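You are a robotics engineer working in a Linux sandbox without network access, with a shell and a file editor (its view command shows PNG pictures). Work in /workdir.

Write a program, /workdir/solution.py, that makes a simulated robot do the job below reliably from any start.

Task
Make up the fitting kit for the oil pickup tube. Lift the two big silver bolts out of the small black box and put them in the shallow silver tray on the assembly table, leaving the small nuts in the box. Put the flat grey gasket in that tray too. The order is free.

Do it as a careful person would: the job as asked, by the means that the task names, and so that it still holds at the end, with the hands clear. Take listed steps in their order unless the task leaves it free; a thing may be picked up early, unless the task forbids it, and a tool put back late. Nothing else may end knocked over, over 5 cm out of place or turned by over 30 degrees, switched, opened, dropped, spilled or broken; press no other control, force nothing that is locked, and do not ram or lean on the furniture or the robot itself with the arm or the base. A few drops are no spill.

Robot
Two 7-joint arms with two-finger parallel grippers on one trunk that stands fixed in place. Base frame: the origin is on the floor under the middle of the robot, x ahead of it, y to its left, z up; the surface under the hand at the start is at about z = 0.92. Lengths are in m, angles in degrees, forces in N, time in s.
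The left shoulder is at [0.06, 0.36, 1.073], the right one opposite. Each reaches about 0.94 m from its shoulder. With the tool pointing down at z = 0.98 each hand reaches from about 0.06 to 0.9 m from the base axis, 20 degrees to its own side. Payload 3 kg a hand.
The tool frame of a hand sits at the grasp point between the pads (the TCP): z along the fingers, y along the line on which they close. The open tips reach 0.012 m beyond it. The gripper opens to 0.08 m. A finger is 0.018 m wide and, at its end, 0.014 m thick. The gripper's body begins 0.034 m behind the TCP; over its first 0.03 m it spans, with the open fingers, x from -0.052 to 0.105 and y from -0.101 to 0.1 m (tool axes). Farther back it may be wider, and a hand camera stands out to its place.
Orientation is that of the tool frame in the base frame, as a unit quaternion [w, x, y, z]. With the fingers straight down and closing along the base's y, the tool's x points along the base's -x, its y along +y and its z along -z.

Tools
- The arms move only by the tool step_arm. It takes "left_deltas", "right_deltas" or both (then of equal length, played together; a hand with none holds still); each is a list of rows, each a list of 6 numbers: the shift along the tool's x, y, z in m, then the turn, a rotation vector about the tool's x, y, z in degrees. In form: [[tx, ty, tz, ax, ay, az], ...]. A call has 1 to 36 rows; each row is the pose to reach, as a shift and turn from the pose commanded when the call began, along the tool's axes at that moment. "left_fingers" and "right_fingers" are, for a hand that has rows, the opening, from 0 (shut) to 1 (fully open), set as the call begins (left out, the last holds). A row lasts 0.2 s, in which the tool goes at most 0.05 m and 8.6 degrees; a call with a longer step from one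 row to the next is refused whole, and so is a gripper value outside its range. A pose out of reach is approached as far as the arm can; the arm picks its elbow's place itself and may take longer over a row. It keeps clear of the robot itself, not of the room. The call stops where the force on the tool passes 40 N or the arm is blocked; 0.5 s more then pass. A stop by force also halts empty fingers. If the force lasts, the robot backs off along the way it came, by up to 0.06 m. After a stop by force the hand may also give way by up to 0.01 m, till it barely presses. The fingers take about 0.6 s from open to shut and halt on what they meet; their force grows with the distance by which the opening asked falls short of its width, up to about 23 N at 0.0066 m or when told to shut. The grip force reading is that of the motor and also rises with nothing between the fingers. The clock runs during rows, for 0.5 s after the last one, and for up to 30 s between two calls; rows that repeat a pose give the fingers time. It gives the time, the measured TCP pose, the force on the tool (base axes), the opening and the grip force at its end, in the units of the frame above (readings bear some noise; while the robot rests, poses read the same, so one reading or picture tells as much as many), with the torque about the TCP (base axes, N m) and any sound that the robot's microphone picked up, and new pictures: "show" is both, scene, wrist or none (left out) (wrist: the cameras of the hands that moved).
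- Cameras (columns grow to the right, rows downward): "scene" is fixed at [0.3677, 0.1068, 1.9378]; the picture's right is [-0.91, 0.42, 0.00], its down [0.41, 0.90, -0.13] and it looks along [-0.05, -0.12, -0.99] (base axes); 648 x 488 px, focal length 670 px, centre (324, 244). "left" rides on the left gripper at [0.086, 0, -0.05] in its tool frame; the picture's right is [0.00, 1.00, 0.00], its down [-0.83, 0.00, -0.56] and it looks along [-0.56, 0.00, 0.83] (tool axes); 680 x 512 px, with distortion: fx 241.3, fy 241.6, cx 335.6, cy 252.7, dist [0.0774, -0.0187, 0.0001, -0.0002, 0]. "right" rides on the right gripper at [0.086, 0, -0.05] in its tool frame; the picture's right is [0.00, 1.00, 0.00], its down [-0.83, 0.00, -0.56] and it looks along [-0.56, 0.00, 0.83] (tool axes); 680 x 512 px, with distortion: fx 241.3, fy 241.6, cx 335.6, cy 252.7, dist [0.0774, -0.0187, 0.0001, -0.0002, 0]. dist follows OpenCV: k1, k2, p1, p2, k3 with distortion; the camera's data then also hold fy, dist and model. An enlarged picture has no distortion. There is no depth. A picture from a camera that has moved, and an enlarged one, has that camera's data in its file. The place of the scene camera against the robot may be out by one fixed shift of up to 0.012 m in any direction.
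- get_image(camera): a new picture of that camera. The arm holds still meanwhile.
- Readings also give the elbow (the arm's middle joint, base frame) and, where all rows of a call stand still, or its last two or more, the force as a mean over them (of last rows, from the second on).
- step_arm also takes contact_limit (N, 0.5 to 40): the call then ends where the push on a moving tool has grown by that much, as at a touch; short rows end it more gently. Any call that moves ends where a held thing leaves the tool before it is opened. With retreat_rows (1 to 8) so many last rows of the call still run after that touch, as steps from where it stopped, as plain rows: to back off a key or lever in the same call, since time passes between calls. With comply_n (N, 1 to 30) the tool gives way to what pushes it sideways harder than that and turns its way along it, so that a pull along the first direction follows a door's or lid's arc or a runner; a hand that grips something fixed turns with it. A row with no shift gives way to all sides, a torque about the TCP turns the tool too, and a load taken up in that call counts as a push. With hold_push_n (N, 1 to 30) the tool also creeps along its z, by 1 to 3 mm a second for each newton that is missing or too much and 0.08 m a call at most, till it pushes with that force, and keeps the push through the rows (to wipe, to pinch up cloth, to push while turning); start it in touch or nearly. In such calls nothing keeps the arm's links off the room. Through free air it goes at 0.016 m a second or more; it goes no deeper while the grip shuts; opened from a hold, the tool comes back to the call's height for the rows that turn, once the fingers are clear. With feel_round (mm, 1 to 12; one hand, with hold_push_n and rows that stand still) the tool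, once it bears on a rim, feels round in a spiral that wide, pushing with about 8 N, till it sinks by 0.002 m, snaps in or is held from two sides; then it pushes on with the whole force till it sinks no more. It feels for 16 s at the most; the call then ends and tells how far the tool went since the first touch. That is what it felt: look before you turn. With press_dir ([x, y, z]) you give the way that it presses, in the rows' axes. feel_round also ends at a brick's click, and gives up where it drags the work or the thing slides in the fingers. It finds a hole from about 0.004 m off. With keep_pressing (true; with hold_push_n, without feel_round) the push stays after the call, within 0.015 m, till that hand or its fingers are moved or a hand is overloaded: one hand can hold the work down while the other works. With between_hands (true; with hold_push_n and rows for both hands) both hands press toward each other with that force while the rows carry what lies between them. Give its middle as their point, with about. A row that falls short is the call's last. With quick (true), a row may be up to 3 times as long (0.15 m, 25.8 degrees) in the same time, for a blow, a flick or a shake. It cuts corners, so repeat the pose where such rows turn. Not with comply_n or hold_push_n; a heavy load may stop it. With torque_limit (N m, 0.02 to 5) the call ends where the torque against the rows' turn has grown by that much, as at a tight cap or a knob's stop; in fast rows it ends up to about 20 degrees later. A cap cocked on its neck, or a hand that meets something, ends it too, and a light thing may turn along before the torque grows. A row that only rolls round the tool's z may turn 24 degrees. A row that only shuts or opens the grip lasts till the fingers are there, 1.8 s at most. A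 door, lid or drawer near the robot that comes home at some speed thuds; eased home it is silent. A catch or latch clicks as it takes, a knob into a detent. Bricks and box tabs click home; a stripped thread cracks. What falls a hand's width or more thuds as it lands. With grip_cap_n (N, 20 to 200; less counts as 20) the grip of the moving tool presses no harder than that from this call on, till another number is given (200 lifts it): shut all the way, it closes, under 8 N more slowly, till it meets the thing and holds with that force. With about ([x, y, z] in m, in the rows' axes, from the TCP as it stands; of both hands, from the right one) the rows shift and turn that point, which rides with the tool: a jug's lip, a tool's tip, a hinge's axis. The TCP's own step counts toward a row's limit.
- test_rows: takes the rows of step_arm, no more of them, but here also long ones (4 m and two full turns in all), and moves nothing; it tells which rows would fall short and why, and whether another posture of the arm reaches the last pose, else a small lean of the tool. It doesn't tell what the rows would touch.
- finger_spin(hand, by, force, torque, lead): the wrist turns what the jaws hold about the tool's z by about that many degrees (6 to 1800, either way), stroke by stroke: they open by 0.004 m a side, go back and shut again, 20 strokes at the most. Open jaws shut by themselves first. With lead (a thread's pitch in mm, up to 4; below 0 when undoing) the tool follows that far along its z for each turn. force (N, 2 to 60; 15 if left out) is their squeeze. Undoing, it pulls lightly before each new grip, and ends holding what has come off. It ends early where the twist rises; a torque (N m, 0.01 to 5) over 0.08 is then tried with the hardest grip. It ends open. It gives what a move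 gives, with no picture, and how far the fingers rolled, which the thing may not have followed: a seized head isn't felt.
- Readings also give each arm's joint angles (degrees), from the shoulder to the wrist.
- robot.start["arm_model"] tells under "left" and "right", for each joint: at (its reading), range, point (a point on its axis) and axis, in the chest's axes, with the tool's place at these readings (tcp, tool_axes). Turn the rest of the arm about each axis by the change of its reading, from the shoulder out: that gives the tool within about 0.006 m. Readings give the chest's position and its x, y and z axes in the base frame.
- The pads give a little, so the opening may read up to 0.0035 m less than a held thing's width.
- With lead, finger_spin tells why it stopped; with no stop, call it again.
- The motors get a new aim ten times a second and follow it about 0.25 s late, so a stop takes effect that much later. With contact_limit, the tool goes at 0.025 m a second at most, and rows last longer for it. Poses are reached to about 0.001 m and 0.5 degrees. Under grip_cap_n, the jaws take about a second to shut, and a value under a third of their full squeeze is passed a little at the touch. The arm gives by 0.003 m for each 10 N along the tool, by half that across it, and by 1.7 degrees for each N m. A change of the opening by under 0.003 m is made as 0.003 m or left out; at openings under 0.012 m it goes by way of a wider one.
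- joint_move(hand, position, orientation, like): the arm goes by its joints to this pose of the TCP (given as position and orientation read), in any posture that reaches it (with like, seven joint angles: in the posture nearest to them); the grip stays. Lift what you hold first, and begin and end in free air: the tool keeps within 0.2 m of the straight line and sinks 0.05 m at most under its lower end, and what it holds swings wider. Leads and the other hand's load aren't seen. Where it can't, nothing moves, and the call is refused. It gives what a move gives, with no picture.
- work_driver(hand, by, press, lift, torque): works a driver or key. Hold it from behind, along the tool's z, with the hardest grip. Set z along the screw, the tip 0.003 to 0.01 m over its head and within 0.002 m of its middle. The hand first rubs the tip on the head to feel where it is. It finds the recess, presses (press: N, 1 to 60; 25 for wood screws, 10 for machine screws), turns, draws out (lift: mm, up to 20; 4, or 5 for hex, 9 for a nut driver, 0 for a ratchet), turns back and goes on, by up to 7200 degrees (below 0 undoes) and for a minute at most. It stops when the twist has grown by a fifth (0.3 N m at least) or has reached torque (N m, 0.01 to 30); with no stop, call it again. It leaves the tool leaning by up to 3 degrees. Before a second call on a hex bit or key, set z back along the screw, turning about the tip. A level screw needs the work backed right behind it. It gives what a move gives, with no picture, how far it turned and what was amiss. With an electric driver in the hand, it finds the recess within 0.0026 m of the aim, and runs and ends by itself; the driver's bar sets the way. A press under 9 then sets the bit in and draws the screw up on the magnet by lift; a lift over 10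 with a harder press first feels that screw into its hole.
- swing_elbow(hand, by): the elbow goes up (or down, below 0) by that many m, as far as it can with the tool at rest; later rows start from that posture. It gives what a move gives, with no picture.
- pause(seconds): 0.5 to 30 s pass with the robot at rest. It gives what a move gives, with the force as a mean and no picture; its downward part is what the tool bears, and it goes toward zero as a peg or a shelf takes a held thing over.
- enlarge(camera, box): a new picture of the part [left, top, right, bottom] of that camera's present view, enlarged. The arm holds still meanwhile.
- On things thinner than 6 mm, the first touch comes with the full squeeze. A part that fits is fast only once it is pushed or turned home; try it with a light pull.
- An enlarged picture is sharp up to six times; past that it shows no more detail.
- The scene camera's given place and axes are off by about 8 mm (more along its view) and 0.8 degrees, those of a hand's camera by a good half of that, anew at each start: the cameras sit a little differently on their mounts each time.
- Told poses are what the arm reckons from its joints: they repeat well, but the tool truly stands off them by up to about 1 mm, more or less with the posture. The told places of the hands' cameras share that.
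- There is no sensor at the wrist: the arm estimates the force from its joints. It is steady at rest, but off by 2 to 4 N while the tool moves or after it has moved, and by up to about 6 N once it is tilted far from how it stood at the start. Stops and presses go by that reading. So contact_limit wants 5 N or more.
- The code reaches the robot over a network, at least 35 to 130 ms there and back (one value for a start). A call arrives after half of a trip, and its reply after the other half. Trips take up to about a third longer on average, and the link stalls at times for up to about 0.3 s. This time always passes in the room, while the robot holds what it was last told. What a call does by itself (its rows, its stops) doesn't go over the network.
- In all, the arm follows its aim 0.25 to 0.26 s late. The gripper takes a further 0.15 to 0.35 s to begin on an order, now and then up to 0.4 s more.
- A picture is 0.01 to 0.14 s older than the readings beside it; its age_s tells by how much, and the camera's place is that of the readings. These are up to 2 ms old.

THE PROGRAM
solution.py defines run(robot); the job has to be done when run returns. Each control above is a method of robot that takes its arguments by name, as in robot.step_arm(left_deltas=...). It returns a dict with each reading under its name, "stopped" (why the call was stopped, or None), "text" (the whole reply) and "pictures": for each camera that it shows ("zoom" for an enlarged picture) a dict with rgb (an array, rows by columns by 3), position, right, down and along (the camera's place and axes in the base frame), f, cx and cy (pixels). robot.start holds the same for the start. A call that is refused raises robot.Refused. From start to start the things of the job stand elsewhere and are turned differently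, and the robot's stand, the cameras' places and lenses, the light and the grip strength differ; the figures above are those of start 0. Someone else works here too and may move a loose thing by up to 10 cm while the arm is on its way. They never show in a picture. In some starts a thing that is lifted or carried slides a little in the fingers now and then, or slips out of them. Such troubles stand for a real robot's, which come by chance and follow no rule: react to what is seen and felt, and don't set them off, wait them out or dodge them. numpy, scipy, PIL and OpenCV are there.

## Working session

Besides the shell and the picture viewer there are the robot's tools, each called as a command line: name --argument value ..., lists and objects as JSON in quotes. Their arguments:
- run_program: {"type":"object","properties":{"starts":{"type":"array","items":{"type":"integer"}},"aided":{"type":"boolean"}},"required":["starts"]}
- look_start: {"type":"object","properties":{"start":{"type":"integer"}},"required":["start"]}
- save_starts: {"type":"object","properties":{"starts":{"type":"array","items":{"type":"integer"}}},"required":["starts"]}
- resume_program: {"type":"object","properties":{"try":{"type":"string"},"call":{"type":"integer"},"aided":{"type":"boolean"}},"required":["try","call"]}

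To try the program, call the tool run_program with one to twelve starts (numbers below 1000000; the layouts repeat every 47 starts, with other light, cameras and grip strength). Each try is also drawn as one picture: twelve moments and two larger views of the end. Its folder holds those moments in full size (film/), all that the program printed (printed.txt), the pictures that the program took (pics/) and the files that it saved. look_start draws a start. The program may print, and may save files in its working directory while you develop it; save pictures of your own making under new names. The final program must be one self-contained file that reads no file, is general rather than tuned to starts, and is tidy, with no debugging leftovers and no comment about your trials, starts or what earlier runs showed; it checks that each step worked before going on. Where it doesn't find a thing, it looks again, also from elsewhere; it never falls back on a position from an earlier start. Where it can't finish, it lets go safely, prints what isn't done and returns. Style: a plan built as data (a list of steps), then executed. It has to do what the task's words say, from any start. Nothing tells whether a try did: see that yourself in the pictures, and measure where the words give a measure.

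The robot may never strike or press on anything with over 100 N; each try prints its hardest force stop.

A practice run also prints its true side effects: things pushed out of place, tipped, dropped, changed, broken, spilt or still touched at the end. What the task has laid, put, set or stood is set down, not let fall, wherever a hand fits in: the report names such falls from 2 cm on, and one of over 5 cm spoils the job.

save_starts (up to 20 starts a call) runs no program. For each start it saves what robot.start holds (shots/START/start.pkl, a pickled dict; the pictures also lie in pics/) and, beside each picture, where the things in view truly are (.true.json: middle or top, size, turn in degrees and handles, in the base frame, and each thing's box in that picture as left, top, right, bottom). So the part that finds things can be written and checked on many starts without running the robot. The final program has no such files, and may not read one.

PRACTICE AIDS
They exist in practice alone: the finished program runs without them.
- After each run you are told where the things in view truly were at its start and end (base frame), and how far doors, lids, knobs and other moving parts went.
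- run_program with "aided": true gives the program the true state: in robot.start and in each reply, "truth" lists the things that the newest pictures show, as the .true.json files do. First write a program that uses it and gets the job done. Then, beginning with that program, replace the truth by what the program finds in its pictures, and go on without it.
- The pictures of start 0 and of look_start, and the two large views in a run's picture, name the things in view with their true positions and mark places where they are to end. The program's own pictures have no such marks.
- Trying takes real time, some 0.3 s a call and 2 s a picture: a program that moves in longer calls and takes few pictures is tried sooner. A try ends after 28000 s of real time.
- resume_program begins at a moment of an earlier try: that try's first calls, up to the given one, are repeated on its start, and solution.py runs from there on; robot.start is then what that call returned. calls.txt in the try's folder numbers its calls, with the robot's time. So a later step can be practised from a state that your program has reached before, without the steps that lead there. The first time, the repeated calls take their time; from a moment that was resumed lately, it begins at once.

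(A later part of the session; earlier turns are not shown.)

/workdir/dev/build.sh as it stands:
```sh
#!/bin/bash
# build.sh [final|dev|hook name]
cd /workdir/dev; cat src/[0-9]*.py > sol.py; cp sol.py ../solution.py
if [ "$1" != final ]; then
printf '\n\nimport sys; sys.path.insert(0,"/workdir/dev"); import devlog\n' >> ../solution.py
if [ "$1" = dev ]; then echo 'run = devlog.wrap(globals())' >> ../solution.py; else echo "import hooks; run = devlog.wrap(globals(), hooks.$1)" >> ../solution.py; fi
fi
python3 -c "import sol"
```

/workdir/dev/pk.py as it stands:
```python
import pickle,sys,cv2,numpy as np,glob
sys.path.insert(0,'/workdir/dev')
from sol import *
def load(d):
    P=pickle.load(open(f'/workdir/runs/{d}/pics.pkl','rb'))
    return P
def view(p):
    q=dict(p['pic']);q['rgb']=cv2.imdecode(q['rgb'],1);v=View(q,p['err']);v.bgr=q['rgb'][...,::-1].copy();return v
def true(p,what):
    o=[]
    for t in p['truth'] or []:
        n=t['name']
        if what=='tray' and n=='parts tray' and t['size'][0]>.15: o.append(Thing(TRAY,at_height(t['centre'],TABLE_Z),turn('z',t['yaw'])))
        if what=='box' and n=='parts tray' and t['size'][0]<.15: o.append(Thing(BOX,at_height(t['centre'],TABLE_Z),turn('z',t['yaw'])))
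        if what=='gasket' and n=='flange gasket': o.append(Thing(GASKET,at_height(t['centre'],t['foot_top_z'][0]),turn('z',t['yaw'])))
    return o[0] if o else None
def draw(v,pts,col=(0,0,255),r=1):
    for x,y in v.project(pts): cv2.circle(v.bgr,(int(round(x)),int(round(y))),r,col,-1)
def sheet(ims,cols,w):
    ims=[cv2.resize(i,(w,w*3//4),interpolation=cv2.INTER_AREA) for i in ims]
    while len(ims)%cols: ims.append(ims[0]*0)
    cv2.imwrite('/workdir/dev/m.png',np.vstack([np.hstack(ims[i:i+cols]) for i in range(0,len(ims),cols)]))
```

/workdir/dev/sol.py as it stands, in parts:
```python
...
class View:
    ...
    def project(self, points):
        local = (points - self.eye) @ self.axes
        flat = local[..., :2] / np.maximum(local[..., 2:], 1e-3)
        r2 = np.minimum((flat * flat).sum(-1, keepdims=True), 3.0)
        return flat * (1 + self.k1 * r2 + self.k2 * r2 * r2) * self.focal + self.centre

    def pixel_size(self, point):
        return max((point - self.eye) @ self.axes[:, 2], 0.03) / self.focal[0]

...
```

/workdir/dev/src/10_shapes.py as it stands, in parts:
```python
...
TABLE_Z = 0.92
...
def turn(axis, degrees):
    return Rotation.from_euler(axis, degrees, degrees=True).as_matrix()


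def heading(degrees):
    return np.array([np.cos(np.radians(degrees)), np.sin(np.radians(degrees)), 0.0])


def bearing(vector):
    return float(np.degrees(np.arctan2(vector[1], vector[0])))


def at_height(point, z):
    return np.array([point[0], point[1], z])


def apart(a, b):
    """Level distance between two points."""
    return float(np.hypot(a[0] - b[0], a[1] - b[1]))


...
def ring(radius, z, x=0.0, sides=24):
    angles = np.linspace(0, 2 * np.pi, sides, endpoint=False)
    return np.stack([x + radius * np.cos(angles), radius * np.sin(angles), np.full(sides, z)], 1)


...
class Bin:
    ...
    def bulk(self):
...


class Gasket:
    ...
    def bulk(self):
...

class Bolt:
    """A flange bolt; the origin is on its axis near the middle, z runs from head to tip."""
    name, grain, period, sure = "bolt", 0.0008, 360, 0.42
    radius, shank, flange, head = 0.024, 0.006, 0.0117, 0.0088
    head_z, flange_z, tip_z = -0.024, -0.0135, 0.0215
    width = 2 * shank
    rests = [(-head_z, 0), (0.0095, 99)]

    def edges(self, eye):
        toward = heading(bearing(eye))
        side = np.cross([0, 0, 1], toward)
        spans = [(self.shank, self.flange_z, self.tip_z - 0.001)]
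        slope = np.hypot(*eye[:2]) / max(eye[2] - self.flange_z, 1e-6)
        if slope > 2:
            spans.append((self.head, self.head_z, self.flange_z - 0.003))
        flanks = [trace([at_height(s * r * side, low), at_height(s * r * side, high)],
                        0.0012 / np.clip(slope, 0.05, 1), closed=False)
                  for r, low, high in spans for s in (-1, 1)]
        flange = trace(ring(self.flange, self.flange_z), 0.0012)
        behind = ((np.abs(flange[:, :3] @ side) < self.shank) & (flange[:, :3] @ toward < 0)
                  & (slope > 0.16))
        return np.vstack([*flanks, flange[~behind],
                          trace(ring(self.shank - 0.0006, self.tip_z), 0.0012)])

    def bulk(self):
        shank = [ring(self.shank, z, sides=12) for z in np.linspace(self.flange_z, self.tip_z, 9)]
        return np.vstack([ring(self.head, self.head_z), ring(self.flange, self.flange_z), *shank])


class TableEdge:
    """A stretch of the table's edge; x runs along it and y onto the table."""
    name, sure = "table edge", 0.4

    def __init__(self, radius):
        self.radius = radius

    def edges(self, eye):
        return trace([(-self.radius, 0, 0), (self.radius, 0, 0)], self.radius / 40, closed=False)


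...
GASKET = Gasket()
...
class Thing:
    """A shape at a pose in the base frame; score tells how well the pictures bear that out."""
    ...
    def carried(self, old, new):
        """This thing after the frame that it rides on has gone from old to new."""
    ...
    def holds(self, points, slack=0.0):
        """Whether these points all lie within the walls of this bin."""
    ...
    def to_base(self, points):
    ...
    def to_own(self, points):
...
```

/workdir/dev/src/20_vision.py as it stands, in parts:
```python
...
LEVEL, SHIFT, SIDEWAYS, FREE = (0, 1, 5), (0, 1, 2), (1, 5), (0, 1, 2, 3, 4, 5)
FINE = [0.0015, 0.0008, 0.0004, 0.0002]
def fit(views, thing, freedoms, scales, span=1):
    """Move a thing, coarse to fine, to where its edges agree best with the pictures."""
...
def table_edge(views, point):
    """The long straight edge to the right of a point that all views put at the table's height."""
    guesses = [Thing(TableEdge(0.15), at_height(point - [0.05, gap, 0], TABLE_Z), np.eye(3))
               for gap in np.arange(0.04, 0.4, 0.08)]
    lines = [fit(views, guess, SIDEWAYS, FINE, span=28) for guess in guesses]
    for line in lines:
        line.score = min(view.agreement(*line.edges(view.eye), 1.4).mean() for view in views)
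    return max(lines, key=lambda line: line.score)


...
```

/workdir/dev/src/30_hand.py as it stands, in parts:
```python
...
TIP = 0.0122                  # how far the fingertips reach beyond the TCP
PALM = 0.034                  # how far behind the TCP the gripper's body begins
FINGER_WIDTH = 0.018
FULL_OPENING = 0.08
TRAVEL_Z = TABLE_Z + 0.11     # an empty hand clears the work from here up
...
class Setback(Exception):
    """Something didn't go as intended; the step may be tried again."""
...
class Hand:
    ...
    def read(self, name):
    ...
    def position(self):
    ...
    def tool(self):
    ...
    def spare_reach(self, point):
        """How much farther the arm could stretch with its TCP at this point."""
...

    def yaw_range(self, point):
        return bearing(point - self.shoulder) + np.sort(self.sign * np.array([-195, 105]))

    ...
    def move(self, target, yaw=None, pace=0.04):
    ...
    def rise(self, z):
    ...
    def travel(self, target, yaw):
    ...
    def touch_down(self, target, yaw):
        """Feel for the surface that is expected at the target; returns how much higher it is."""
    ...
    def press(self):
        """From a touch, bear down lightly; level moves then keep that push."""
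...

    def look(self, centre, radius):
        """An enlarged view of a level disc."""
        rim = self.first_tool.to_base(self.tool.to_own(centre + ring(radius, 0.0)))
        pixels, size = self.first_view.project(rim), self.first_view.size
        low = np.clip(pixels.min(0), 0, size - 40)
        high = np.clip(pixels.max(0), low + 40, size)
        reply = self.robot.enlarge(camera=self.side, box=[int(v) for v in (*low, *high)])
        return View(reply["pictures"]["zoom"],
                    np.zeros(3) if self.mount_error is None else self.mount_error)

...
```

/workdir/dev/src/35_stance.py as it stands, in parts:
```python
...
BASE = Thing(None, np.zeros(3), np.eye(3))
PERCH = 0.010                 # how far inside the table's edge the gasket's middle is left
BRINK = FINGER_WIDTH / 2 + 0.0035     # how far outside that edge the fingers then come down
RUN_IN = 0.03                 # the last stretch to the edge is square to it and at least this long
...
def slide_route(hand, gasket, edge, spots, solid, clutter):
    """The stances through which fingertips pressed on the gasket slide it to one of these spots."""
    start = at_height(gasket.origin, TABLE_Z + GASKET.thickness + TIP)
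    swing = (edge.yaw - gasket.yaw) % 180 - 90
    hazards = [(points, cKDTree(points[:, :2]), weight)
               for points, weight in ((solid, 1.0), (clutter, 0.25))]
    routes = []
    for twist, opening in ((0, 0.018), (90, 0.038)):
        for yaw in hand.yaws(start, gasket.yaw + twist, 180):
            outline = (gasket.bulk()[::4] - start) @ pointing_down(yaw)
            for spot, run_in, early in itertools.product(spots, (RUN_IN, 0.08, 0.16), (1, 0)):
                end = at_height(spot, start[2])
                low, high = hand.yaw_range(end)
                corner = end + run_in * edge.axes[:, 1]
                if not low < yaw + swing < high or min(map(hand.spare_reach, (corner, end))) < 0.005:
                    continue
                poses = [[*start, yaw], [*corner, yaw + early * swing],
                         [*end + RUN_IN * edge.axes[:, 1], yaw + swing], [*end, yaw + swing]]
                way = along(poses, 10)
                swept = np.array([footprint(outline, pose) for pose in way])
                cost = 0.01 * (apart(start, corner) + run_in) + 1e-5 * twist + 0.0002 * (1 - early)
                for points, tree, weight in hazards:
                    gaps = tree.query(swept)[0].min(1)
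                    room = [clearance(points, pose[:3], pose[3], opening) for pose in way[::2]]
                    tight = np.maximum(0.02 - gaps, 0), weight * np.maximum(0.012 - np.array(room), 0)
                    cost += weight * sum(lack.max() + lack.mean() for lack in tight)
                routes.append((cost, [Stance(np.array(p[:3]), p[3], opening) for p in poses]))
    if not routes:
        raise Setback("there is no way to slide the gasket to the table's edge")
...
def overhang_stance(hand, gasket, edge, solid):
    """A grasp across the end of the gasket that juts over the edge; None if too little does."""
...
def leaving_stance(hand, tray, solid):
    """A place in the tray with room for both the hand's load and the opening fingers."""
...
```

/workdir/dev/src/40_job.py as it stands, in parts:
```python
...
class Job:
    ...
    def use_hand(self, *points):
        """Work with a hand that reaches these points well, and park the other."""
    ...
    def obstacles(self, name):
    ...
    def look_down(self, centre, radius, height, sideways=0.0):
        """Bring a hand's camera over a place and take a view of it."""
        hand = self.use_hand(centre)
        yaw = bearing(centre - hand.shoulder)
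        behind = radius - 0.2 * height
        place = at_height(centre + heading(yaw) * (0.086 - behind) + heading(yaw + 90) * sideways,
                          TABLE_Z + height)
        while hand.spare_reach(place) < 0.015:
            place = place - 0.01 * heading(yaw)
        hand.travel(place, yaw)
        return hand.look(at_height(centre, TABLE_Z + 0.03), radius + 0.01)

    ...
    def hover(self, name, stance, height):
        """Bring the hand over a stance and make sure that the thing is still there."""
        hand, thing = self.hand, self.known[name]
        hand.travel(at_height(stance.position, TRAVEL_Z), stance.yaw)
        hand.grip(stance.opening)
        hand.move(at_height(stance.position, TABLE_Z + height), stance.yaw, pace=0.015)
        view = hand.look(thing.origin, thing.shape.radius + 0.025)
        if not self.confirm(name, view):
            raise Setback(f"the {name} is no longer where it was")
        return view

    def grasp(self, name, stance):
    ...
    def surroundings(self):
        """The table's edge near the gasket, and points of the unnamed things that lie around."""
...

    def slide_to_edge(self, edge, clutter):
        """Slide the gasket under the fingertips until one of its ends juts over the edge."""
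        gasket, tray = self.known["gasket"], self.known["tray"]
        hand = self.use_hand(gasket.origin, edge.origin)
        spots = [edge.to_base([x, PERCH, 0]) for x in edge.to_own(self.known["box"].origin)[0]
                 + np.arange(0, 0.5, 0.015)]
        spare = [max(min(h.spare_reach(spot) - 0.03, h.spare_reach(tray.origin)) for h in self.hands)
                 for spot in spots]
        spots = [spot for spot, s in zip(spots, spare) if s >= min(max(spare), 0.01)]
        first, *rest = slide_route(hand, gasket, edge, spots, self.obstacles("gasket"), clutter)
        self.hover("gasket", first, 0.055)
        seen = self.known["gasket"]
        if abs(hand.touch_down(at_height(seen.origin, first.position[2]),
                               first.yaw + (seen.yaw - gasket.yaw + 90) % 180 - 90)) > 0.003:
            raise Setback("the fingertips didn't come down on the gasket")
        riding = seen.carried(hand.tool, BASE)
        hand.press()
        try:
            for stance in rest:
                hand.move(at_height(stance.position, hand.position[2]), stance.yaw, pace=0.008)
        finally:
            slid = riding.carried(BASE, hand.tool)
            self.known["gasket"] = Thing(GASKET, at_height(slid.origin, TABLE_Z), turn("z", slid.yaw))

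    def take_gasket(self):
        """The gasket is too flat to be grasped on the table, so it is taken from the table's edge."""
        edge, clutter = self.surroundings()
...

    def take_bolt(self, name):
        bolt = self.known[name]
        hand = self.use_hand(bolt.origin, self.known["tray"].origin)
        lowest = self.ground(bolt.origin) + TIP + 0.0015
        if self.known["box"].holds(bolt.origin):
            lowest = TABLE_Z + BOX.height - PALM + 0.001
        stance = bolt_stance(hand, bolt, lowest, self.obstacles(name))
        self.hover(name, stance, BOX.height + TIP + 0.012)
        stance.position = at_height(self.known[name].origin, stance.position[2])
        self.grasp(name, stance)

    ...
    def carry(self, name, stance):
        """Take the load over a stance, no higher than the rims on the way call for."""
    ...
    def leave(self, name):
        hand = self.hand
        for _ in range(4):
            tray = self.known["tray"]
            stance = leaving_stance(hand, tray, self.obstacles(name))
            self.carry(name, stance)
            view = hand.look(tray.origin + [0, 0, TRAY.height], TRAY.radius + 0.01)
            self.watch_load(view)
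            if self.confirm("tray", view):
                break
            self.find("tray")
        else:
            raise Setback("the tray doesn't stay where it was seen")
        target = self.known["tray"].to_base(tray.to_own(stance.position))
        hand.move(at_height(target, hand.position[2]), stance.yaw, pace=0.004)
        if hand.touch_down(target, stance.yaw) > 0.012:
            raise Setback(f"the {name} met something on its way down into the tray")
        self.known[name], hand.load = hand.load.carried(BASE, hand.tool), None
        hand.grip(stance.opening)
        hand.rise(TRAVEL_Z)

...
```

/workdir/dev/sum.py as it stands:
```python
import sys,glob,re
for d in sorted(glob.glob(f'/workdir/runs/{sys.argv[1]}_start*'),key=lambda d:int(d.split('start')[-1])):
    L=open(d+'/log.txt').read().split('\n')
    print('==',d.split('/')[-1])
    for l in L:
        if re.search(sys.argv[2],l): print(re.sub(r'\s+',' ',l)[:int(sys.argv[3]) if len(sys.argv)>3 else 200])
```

View /workdir/dev/m.png

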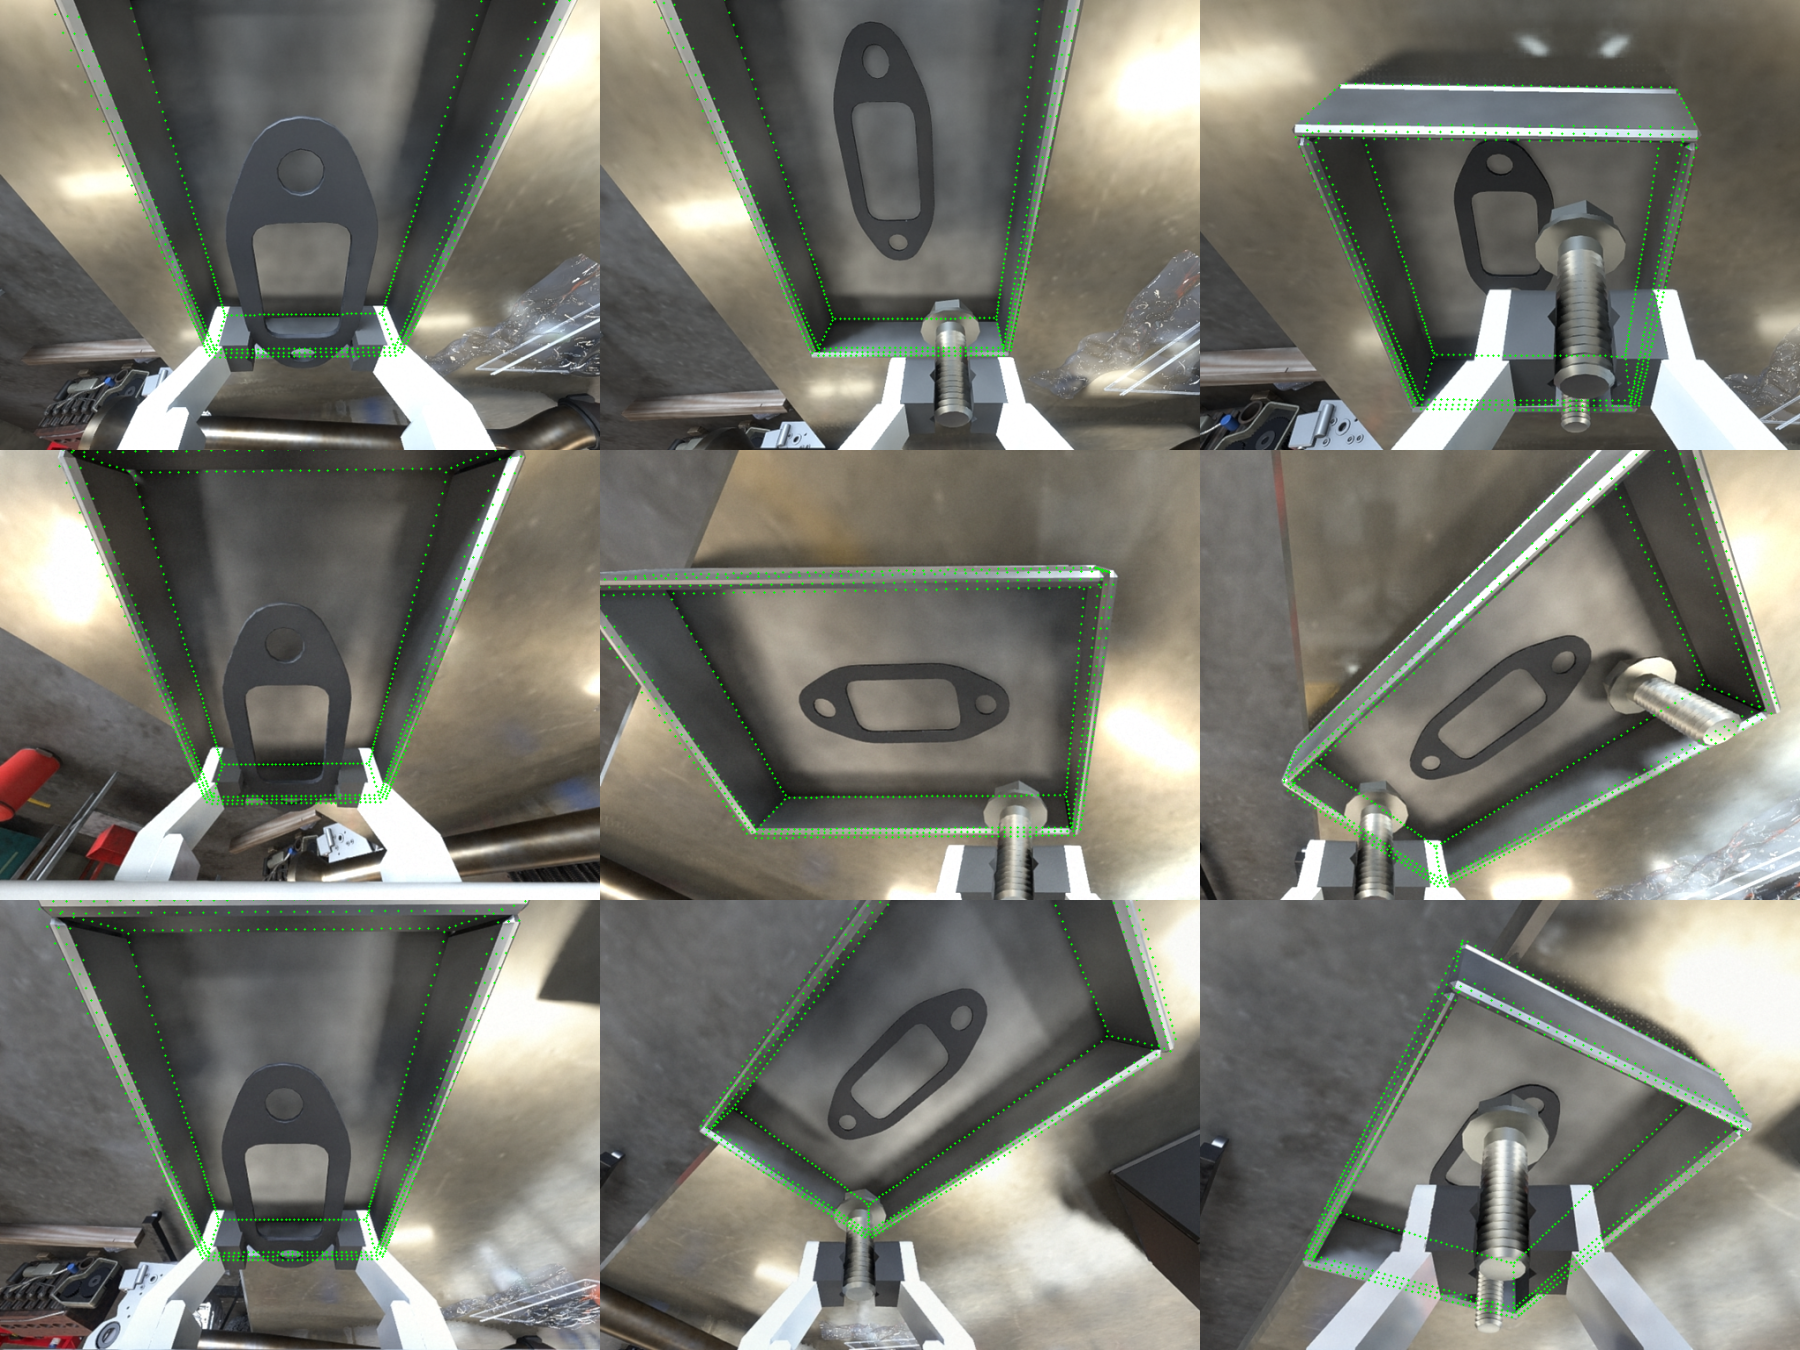

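```bash
cd /workdir/dev && python3 sum.py 014 'table_edge|overhang_stance.*0\.[1-9][0-9] = \[|met some' 190 | cut -c1-190 | head -50
cat > t1.py <<'E'
from pk import *
import re
ims=[]
for d,by in (('014_start5',.05),('014_start25',None),('014_start28',None),('014_start35',None)):
    P=load(d);L=open(f'/workdir/runs/{d}/log.txt').read()
    by=true(P[3],'box').origin[1]
    a,b=map(int,re.search(r'table_edge \[pic(\d+) pic(\d+)',L).groups())
    c=[int(m) for m in re.findall(r'confirm\s+gasket pic(\d+)',L)][1]
    g=true(P[c],'gasket');print(d,by-0.245)
    for i in (a,b,c):
        v=view(P[i]);p=np.array([g.origin[0]+0.035,by-0.243,0.92])
        px=v.project(p);r=0.03/v.pixel_size(p);k=300/r
        im=cv2.warpAffine(v.bgr,np.array([[k,0,300-k*px[0]],[0,k,225-k*px[1]]]),(600,450),flags=cv2.INTER_CUBIC)
        for (dy,z),col in (((-0.24,0.92),(0,255,0)),((-0.245,0.92),(0,0,255)),((-0.245,0.915),(255,0,0))):
            for q in v.project(np.array([[p[0]+dx,by+dy,z] for dx in (-.01,0,.01)])): cv2.circle(im,tuple(int(t) for t in (q-px)*k+[300,225]),2,col,-1)
        ims.append(im)
sheet(ims,3,500)
E
python3 t1.py
```

```text
== 014_start5
 > table_edge [pic6 pic7] [ 0.6788 -0.12 0.92 ] = [0.6288,-0.1936,0.92]/-0/0:0.79 (1.8s)
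 > overhang_stance right [0.6682,-0.182,0.92]/90/0:0.00 [0.6288,-0.1936,0.92]/-0/0:0.79 = [ 0.6682 -0.2066 0.9215] yaw -90 open 0.050 merit 0.0050 (0.0s)
 > overhang_stance right [0.6682,-0.182,0.92]/90/0:0.00 [0.6288,-0.1936,0.92]/-0/0:0.79 = [ 0.6682 -0.2066 0.9215] yaw -90 open 0.050 merit 0.0050 (0.0s)
 > overhang_stance right [0.669,-0.1792,0.92]/91/0:0.00 [0.6681,-0.1909,0.92]/0/0:0.77 = [ 0.6692 -0.2037 0.9215] yaw -89 open 0.050 merit 0.0050 (0.0s)
 > overhang_stance right [0.669,-0.1792,0.92]/91/0:0.00 [0.6681,-0.1909,0.92]/0/0:0.77 = [ 0.6692 -0.2037 0.9215] yaw -89 open 0.050 merit 0.0050 (0.0s)
 > overhang_stance right [0.6709,-0.1777,0.92]/94/0:0.69 [0.669,-0.1907,0.92]/0/0:0.76 = [ 0.6727 -0.2057 0.9215] yaw -86 open 0.050 merit 0.0050 (0.0s)
== 014_start25
 > table_edge [pic6 pic7] [ 0.74 -0.2062 0.92 ] = [0.69,-0.2404,0.92]/-0/0:0.48 (1.4s)
 > overhang_stance right [0.7339,-0.2313,0.92]/90/0:0.00 [0.69,-0.2404,0.92]/-0/0:0.48 = [ 0.7339 -0.253 0.9215] yaw -90 open 0.050 merit 0.0050 (0.0s)
 > overhang_stance right [0.7339,-0.2313,0.92]/90/0:0.00 [0.69,-0.2404,0.92]/-0/0:0.48 = [ 0.7339 -0.253 0.9215] yaw -90 open 0.050 merit 0.0050 (0.0s)
 > overhang_stance right [0.735,-0.2308,0.92]/90/0:0.61 [0.7339,-0.2411,0.92]/-0/0:0.77 = [ 0.7349 -0.2537 0.9215] yaw -90 open 0.050 merit 0.0050 (0.0s)
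PRINT put the gasket in the tray: the hand met something on its way down to the gasket
 > table_edge [pic11 pic12] [ 0.7336 -0.2308 0.92 ] = [0.6836,-0.2404,0.92]/0/0:0.54 (1.6s)
 > overhang_stance right [0.7336,-0.2308,0.92]/91/0:0.57 [0.6836,-0.2404,0.92]/0/0:0.54 = [ 0.7338 -0.2533 0.9215] yaw -89 open 0.050 merit 0.0050 (0.0s)
 > overhang_stance right [0.7336,-0.2308,0.92]/91/0:0.57 [0.6836,-0.2404,0.92]/0/0:0.54 = [ 0.7338 -0.2533 0.9215] yaw -89 open 0.050 merit 0.0050 (0.0s)
 > overhang_stance right [0.7355,-0.2306,0.92]/90/0:0.61 [0.7336,-0.2408,0.92]/-0/0:0.76 = [ 0.7355 -0.2535 0.9215] yaw -90 open 0.050 merit 0.0050 (0.0s)
== 014_start28
 > table_edge [pic6 pic7] [ 0.6942 -0.2005 0.92 ] = [0.6442,-0.2399,0.92]/-0/0:0.84 (1.7s)
 > overhang_stance right [0.6907,-0.2285,0.92]/90/0:0.00 [0.6442,-0.2399,0.92]/-0/0:0.84 = [ 0.6906 -0.2527 0.9215] yaw -90 open 0.050 merit 0.0050 (0.0s)
 > overhang_stance right [0.6907,-0.2285,0.92]/90/0:0.00 [0.6442,-0.2399,0.92]/-0/0:0.84 = [ 0.6906 -0.2527 0.9215] yaw -90 open 0.050 merit 0.0050 (0.0s)
 > table_edge [pic11 pic12] [ 0.6935 -0.2278 0.92 ] = [0.6435,-0.2401,0.92]/-0/0:0.74 (1.2s)
 > overhang_stance right [0.6907,-0.2287,0.92]/90/0:0.00 [0.6435,-0.2401,0.92]/-0/0:0.74 = [ 0.6907 -0.253 0.9215] yaw -90 open 0.050 merit 0.0050 (0.0s)
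 > overhang_stance right [0.6907,-0.2287,0.92]/90/0:0.00 [0.6435,-0.2401,0.92]/-0/0:0.74 = [ 0.6907 -0.253 0.9215] yaw -90 open 0.050 merit 0.0050 (0.0s)
 > overhang_stance right [0.69,-0.2286,0.92]/90/0:0.00 [0.6906,-0.2408,0.92]/-0/0:0.78 = [ 0.6899 -0.2534 0.9215] yaw -90 open 0.050 merit 0.0050 (0.0s)
 > overhang_stance right [0.69,-0.2286,0.92]/90/0:0.00 [0.6906,-0.2408,0.92]/-0/0:0.78 = [ 0.6899 -0.2534 0.9215] yaw -90 open 0.050 merit 0.0050 (0.0s)
 > overhang_stance right [0.6911,-0.2277,0.92]/85/0:0.69 [0.6899,-0.2408,0.92]/-0/0:0.78 = [ 0.6889 -0.2561 0.9215] yaw -95 open 0.050 merit 0.0050 (0.0s)
PRINT put the gasket in the tray: the hand met something on its way down to the gasket
 > table_edge [pic18 pic19] [ 0.6897 -0.2281 0.92 ] = [0.6397,-0.2398,0.92]/-0/0:0.74 (1.5s)
 > overhang_stance right [0.6897,-0.2281,0.92]/85/0:0.61 [0.6397,-0.2398,0.92]/-0/0:0.74 = [ 0.6875 -0.2555 0.9215] yaw -95 open 0.050 merit 0.0050 (0.0s)
 > overhang_stance right [0.6897,-0.2281,0.92]/85/0:0.61 [0.6397,-0.2398,0.92]/-0/0:0.74 = [ 0.6875 -0.2555 0.9215] yaw -95 open 0.050 merit 0.0050 (0.0s)
 > overhang_stance right [0.6912,-0.2278,0.92]/86/0:0.67 [0.6897,-0.2406,0.92]/-1/0:0.78 = [ 0.6891 -0.2557 0.9215] yaw -94 open 0.050 merit 0.0050 (0.0s)
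PRINT put the gasket in the tray: the hand met something on its way down to the gasket
 > table_edge [pic22 pic23] [ 0.6895 -0.2278 0.92 ] = [0.6395,-0.2401,0.92]/-0/0:0.79 (1.5s)
 > overhang_stance right [0.6895,-0.2278,0.92]/85/0:0.60 [0.6395,-0.2401,0.92]/-0/0:0.79 = [ 0.6872 -0.2559 0.9215] yaw -95 open 0.050 merit 0.0050 (0.0s)
 > overhang_stance right [0.6895,-0.2278,0.92]/85/0:0.60 [0.6395,-0.2401,0.92]/-0/0:0.79 = [ 0.6872 -0.2559 0.9215] yaw -95 open 0.050 merit 0.0050 (0.0s)
 > overhang_stance right [0.6912,-0.2276,0.92]/85/0:0.69 [0.6894,-0.2406,0.92]/-1/0:0.79 = [ 0.6889 -0.2559 0.9215] yaw -95 open 0.050 merit 0.0050 (0.0s)
PRINT put the gasket in the tray: the hand met something on its way down to the gasket
 > table_edge [pic41 pic42] [ 0.6898 -0.2279 0.92 ] = [0.6398,-0.2398,0.92]/-0/0:0.75 (1.7s)
 > overhang_stance right [0.6898,-0.2279,0.92]/85/0:0.60 [0.6398,-0.2398,0.92]/-0/0:0.75 = [ 0.6876 -0.2556 0.9215] yaw -95 open 0.050 merit 0.0050 (0.0s)
 > overhang_stance right [0.6898,-0.2279,0.92]/85/0:0.60 [0.6398,-0.2398,0.92]/-0/0:0.75 = [ 0.6876 -0.2556 0.9215] yaw -95 open 0.050 merit 0.0050 (0.0s)
 > overhang_stance right [0.6911,-0.2276,0.92]/85/0:0.69 [0.6897,-0.2405,0.92]/-0/0:0.79 = [ 0.6888 -0.2559 0.9215] yaw -95 open 0.050 merit 0.0050 (0.0s)
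PRINT check the kit: the hand met something on its way down to the gasket
 > table_edge [pic47 pic48] [ 0.6893 -0.228 0.92 ] = [0.6393,-0.2399,0.92]/-0/0:0.76 (2.6s)
 > overhang_stance right [0.6893,-0.228,0.92]/85/0:0.60 [0.6393,-0.2399,0.92]/-0/0:0.76 = [ 0.6871 -0.2556 0.9215] yaw -95 open 0.050 merit 0.0050 (0.0s)
 > overhang_stance right [0.6893,-0.228,0.92]/85/0:0.60 [0.6393,-0.2399,0.92]/-0/0:0.76 = [ 0.6871 -0.2556 0.9215] yaw -95 open 0.050 merit 0.0050 (0.0s)
 > overhang_stance right [0.6912,-0.2278,0.92]/85/0:0.69 [0.6893,-0.2409,0.92]/-0/0:0.78 = [ 0.6889 -0.2562 0.9215] yaw -95 open 0.050 merit 0.0050 (0.0s)
PRINT check the kit: the hand met something on its way down to the gasket
 > table_edge [pic53 pic54] [ 0.6895 -0.2281 0.92 ] = [0.6395,-0.2399,0.92]/-0/0:0.76 (2.5s)
 > overhang_stance right [0.6895,-0.2281,0.92]/85/0:0.60 [0.6395,-0.2399,0.92]/-0/0:0.76 = [ 0.687 -0.256 0.9215] yaw -95 open 0.050 merit 0.0050 (0.0s)
014_start5 -0.195
014_start25 -0.245
014_start28 -0.245
014_start35 -0.245
```

View /workdir/dev/m.png

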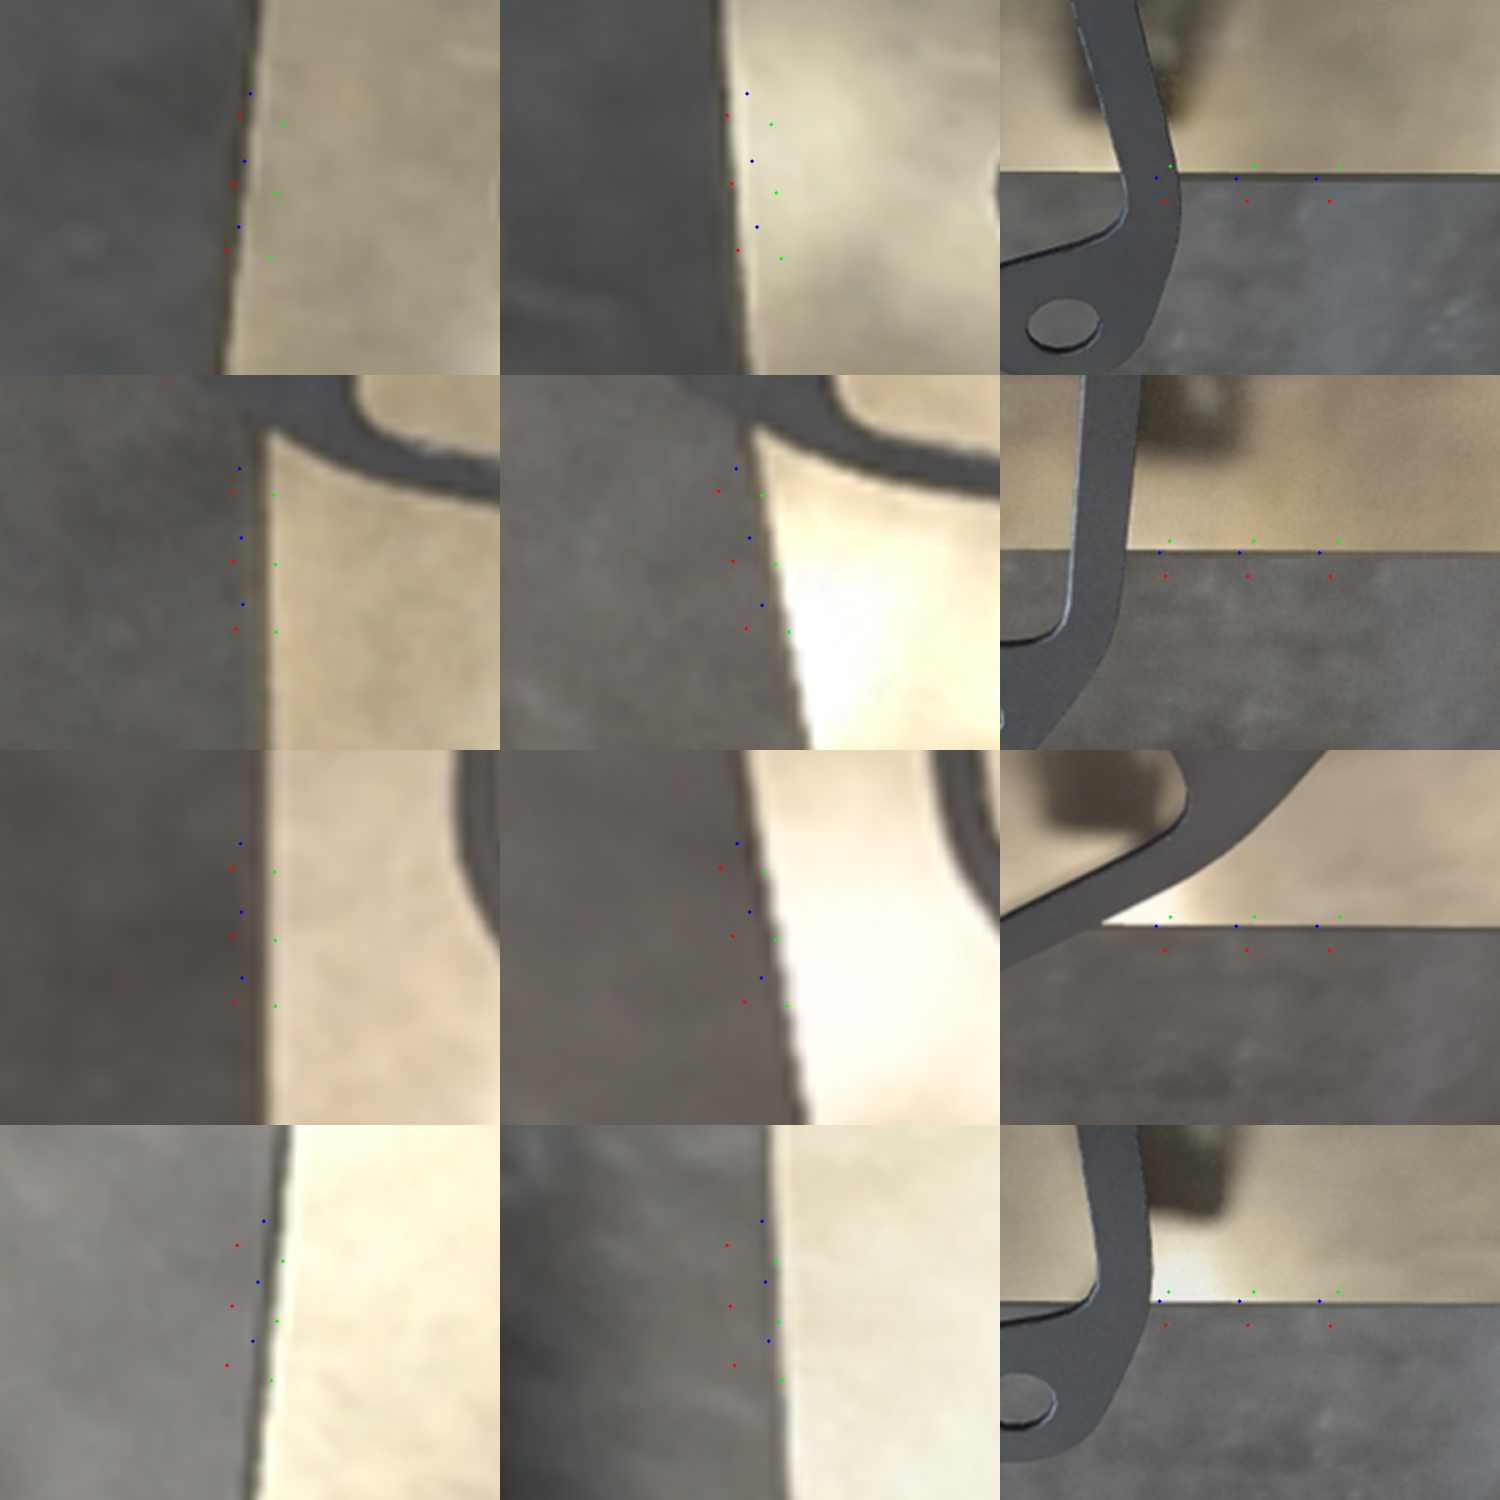

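```bash
cd /workdir/dev && python3 - <<'E'
import re
def sub(f,a,b,n=1):
    s=open(f).read(); assert s.count(a)>=1,(f,a); open(f,'w').write(s.replace(a,b))
S,V,H,T,J=['src/'+x for x in ('10_shapes.py','20_vision.py','30_hand.py','35_stance.py','40_job.py')]
sub(S,'"bolt", 0.0008, 360, 0.42','"bolt", 0.0008, 360, 0.34')
sub(S,'"table edge", 0.4','"table edge", 0.3')
sub(V,'TableEdge(0.15), at_height(point - [0.05, gap, 0]','TableEdge(0.2), at_height(point - [0.04, gap, 0]')
sub(H,'''    def yaw_range(self''','''    def within_reach(self, point):
        """The point, drawn in toward the shoulder as far as the arm needs."""
        while self.spare_reach(point) < 0.01:
            point = point - 0.005 * heading(bearing(point - self.shoulder))
        return point

    def yaw_range(self''')
sub(H,'''    def look(self, centre, radius):
        """An enlarged view of a level disc."""
        rim = self.first_tool.to_base(self.tool.to_own(centre + ring(radius, 0.0)))
        pixels, size = self.first_view.project(rim), self.first_view.size
''','''    def look(self, centre, radius):
        """An enlarged view of a level disc and of what the hand holds."""
        points = self.tool.to_own(centre + ring(radius, 0.0))
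        if self.load is not None:
            points = np.vstack([points, self.load.bulk()])
        pixels, size = self.first_view.project(self.first_tool.to_base(points)), self.first_view.size
''')
sub(T,'PERCH = 0.010 ','PERCH = 0.006 ')
sub(T,'BRINK = FINGER_WIDTH / 2 + 0.0035     #','BRINK = 0.017                 #')
sub(H,'FINGER_WIDTH = 0.018\n','')
sub(T,'for twist, opening in ((0, 0.018), (90, 0.038)):','for twist, opening, handicap in ((90, 0.038, 0.0), (0, 0.018, 0.004)):')
sub(T,'+ 1e-5 * twist +','+ handicap +')
sub(J,'''        while hand.spare_reach(place) < 0.015:
            place = place - 0.01 * heading(yaw)
        hand.travel(place, yaw)''','''        hand.travel(hand.within_reach(place), yaw)''')
sub(J,'thing.shape.radius + 0.025)','2 * thing.shape.radius)')
s=open(J).read()
a=s.index('    def slide_to_edge');b=s.index('    def take_bolt')
s=s[:a]+'''    def edge_by_gasket(self, edge, view):
        """The table's edge, as a close view of the gasket shows it."""
        foot = edge.to_base(edge.to_own(self.known["gasket"].origin) * [1, 0, 0])
        edge = fit([view], Thing(TableEdge(0.06), foot, edge.axes), SIDEWAYS, FINE, span=3)
        if not edge.sure:
            raise Setback("the table's edge isn't where it seemed to be")
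        return edge

    def slide_gasket(self, edge, clutter):
        """Slide the gasket under the fingertips near the edge or, if it is near, partly over it."""
        gasket, tray = self.known["gasket"], self.known["tray"]
        hand = self.use_hand(gasket.origin, edge.origin)
        spots = [edge.to_base([x, PERCH, 0]) for x in edge.to_own(self.known["box"].origin)[0]
                 + np.arange(0, 0.5, 0.015)]
        spare = [max(min(h.spare_reach(spot) - 0.03, h.spare_reach(tray.origin)) for h in self.hands)
                 for spot in spots]
        spots = [spot for spot, s in zip(spots, spare) if s >= min(max(spare), 0.01)]
        first, *way, last = slide_route(hand, gasket, edge, spots, self.obstacles("gasket"), clutter)
        view = self.hover("gasket", first, 0.055)
        if apart(first.position, last.position) < 1.6 * RUN_IN:
            edge = self.edge_by_gasket(edge, view)
            last.position += (PERCH - edge.to_own(last.position)[1]) * edge.axes[:, 1]
            way.append(last)
        seen = self.known["gasket"]
        if abs(hand.touch_down(at_height(seen.origin, first.position[2]),
                               first.yaw + (seen.yaw - gasket.yaw + 90) % 180 - 90)) > 0.003:
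            raise Setback("the fingertips didn't come down on the gasket")
        riding = seen.carried(hand.tool, BASE)
        hand.press()
        try:
            for stance in way:
                hand.move(at_height(stance.position, hand.position[2]), stance.yaw, pace=0.008)
        finally:
            slid = riding.carried(BASE, hand.tool)
            self.known["gasket"] = Thing(GASKET, at_height(slid.origin, TABLE_Z), turn("z", slid.yaw))

    def take_gasket(self):
        """The gasket is too flat to be grasped on the table, so it is taken from the table's edge."""
        edge, clutter = self.surroundings()
        for _ in range(7):
            gasket, solid = self.known["gasket"], self.obstacles("gasket")
            if not overhang_stance(self.hand, gasket, edge, solid):
                self.slide_gasket(edge, clutter)
                continue
            hand = self.use_hand(gasket.origin, self.known["tray"].origin)
            rough = overhang_stance(hand, gasket, edge, solid)
            edge = self.edge_by_gasket(edge, self.hover("gasket", rough, 0.055))
            stance = overhang_stance(hand, self.known["gasket"], edge, solid)
            if stance:
                stance.yaw = rough.yaw + (stance.yaw - rough.yaw + 90) % 180 - 90
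                self.grasp("gasket", stance)
                hand.rise(TABLE_Z + TIP + 0.005)
                hand.move(hand.position + RUN_IN * edge.axes[:, 1], pace=0.015)
                return
        raise Setback("the gasket doesn't slide far enough over the table's edge")

'''.replace('''turn("z", slid.yaw))

''','''turn("z", slid.yaw))
        return edge

''').replace('                self.slide_gasket(','                edge = self.slide_gasket(')+s[b:]
open(J,'w').write(s)
sub(J,'''            self.carry(name, stance)
            view =''','''            lookout = hand.within_reach(at_height(tray.origin, TRAVEL_Z))
            self.carry(name, replace(stance, position=lookout))
            view =''')
sub(J,'''        target = self.known["tray"].to_base(tray.to_own(stance.position))
        hand.move(at_height(target, hand.position[2]), stance.yaw, pace=0.004)
        if hand.touch_down(target, stance.yaw) > 0.012:''','''        stance = leaving_stance(hand, self.known["tray"], self.obstacles(name))
        self.carry(name, stance)
        if hand.touch_down(stance.position, stance.yaw) > 0.012:''')
E
./build.sh dev
```

```text
(no output)
```

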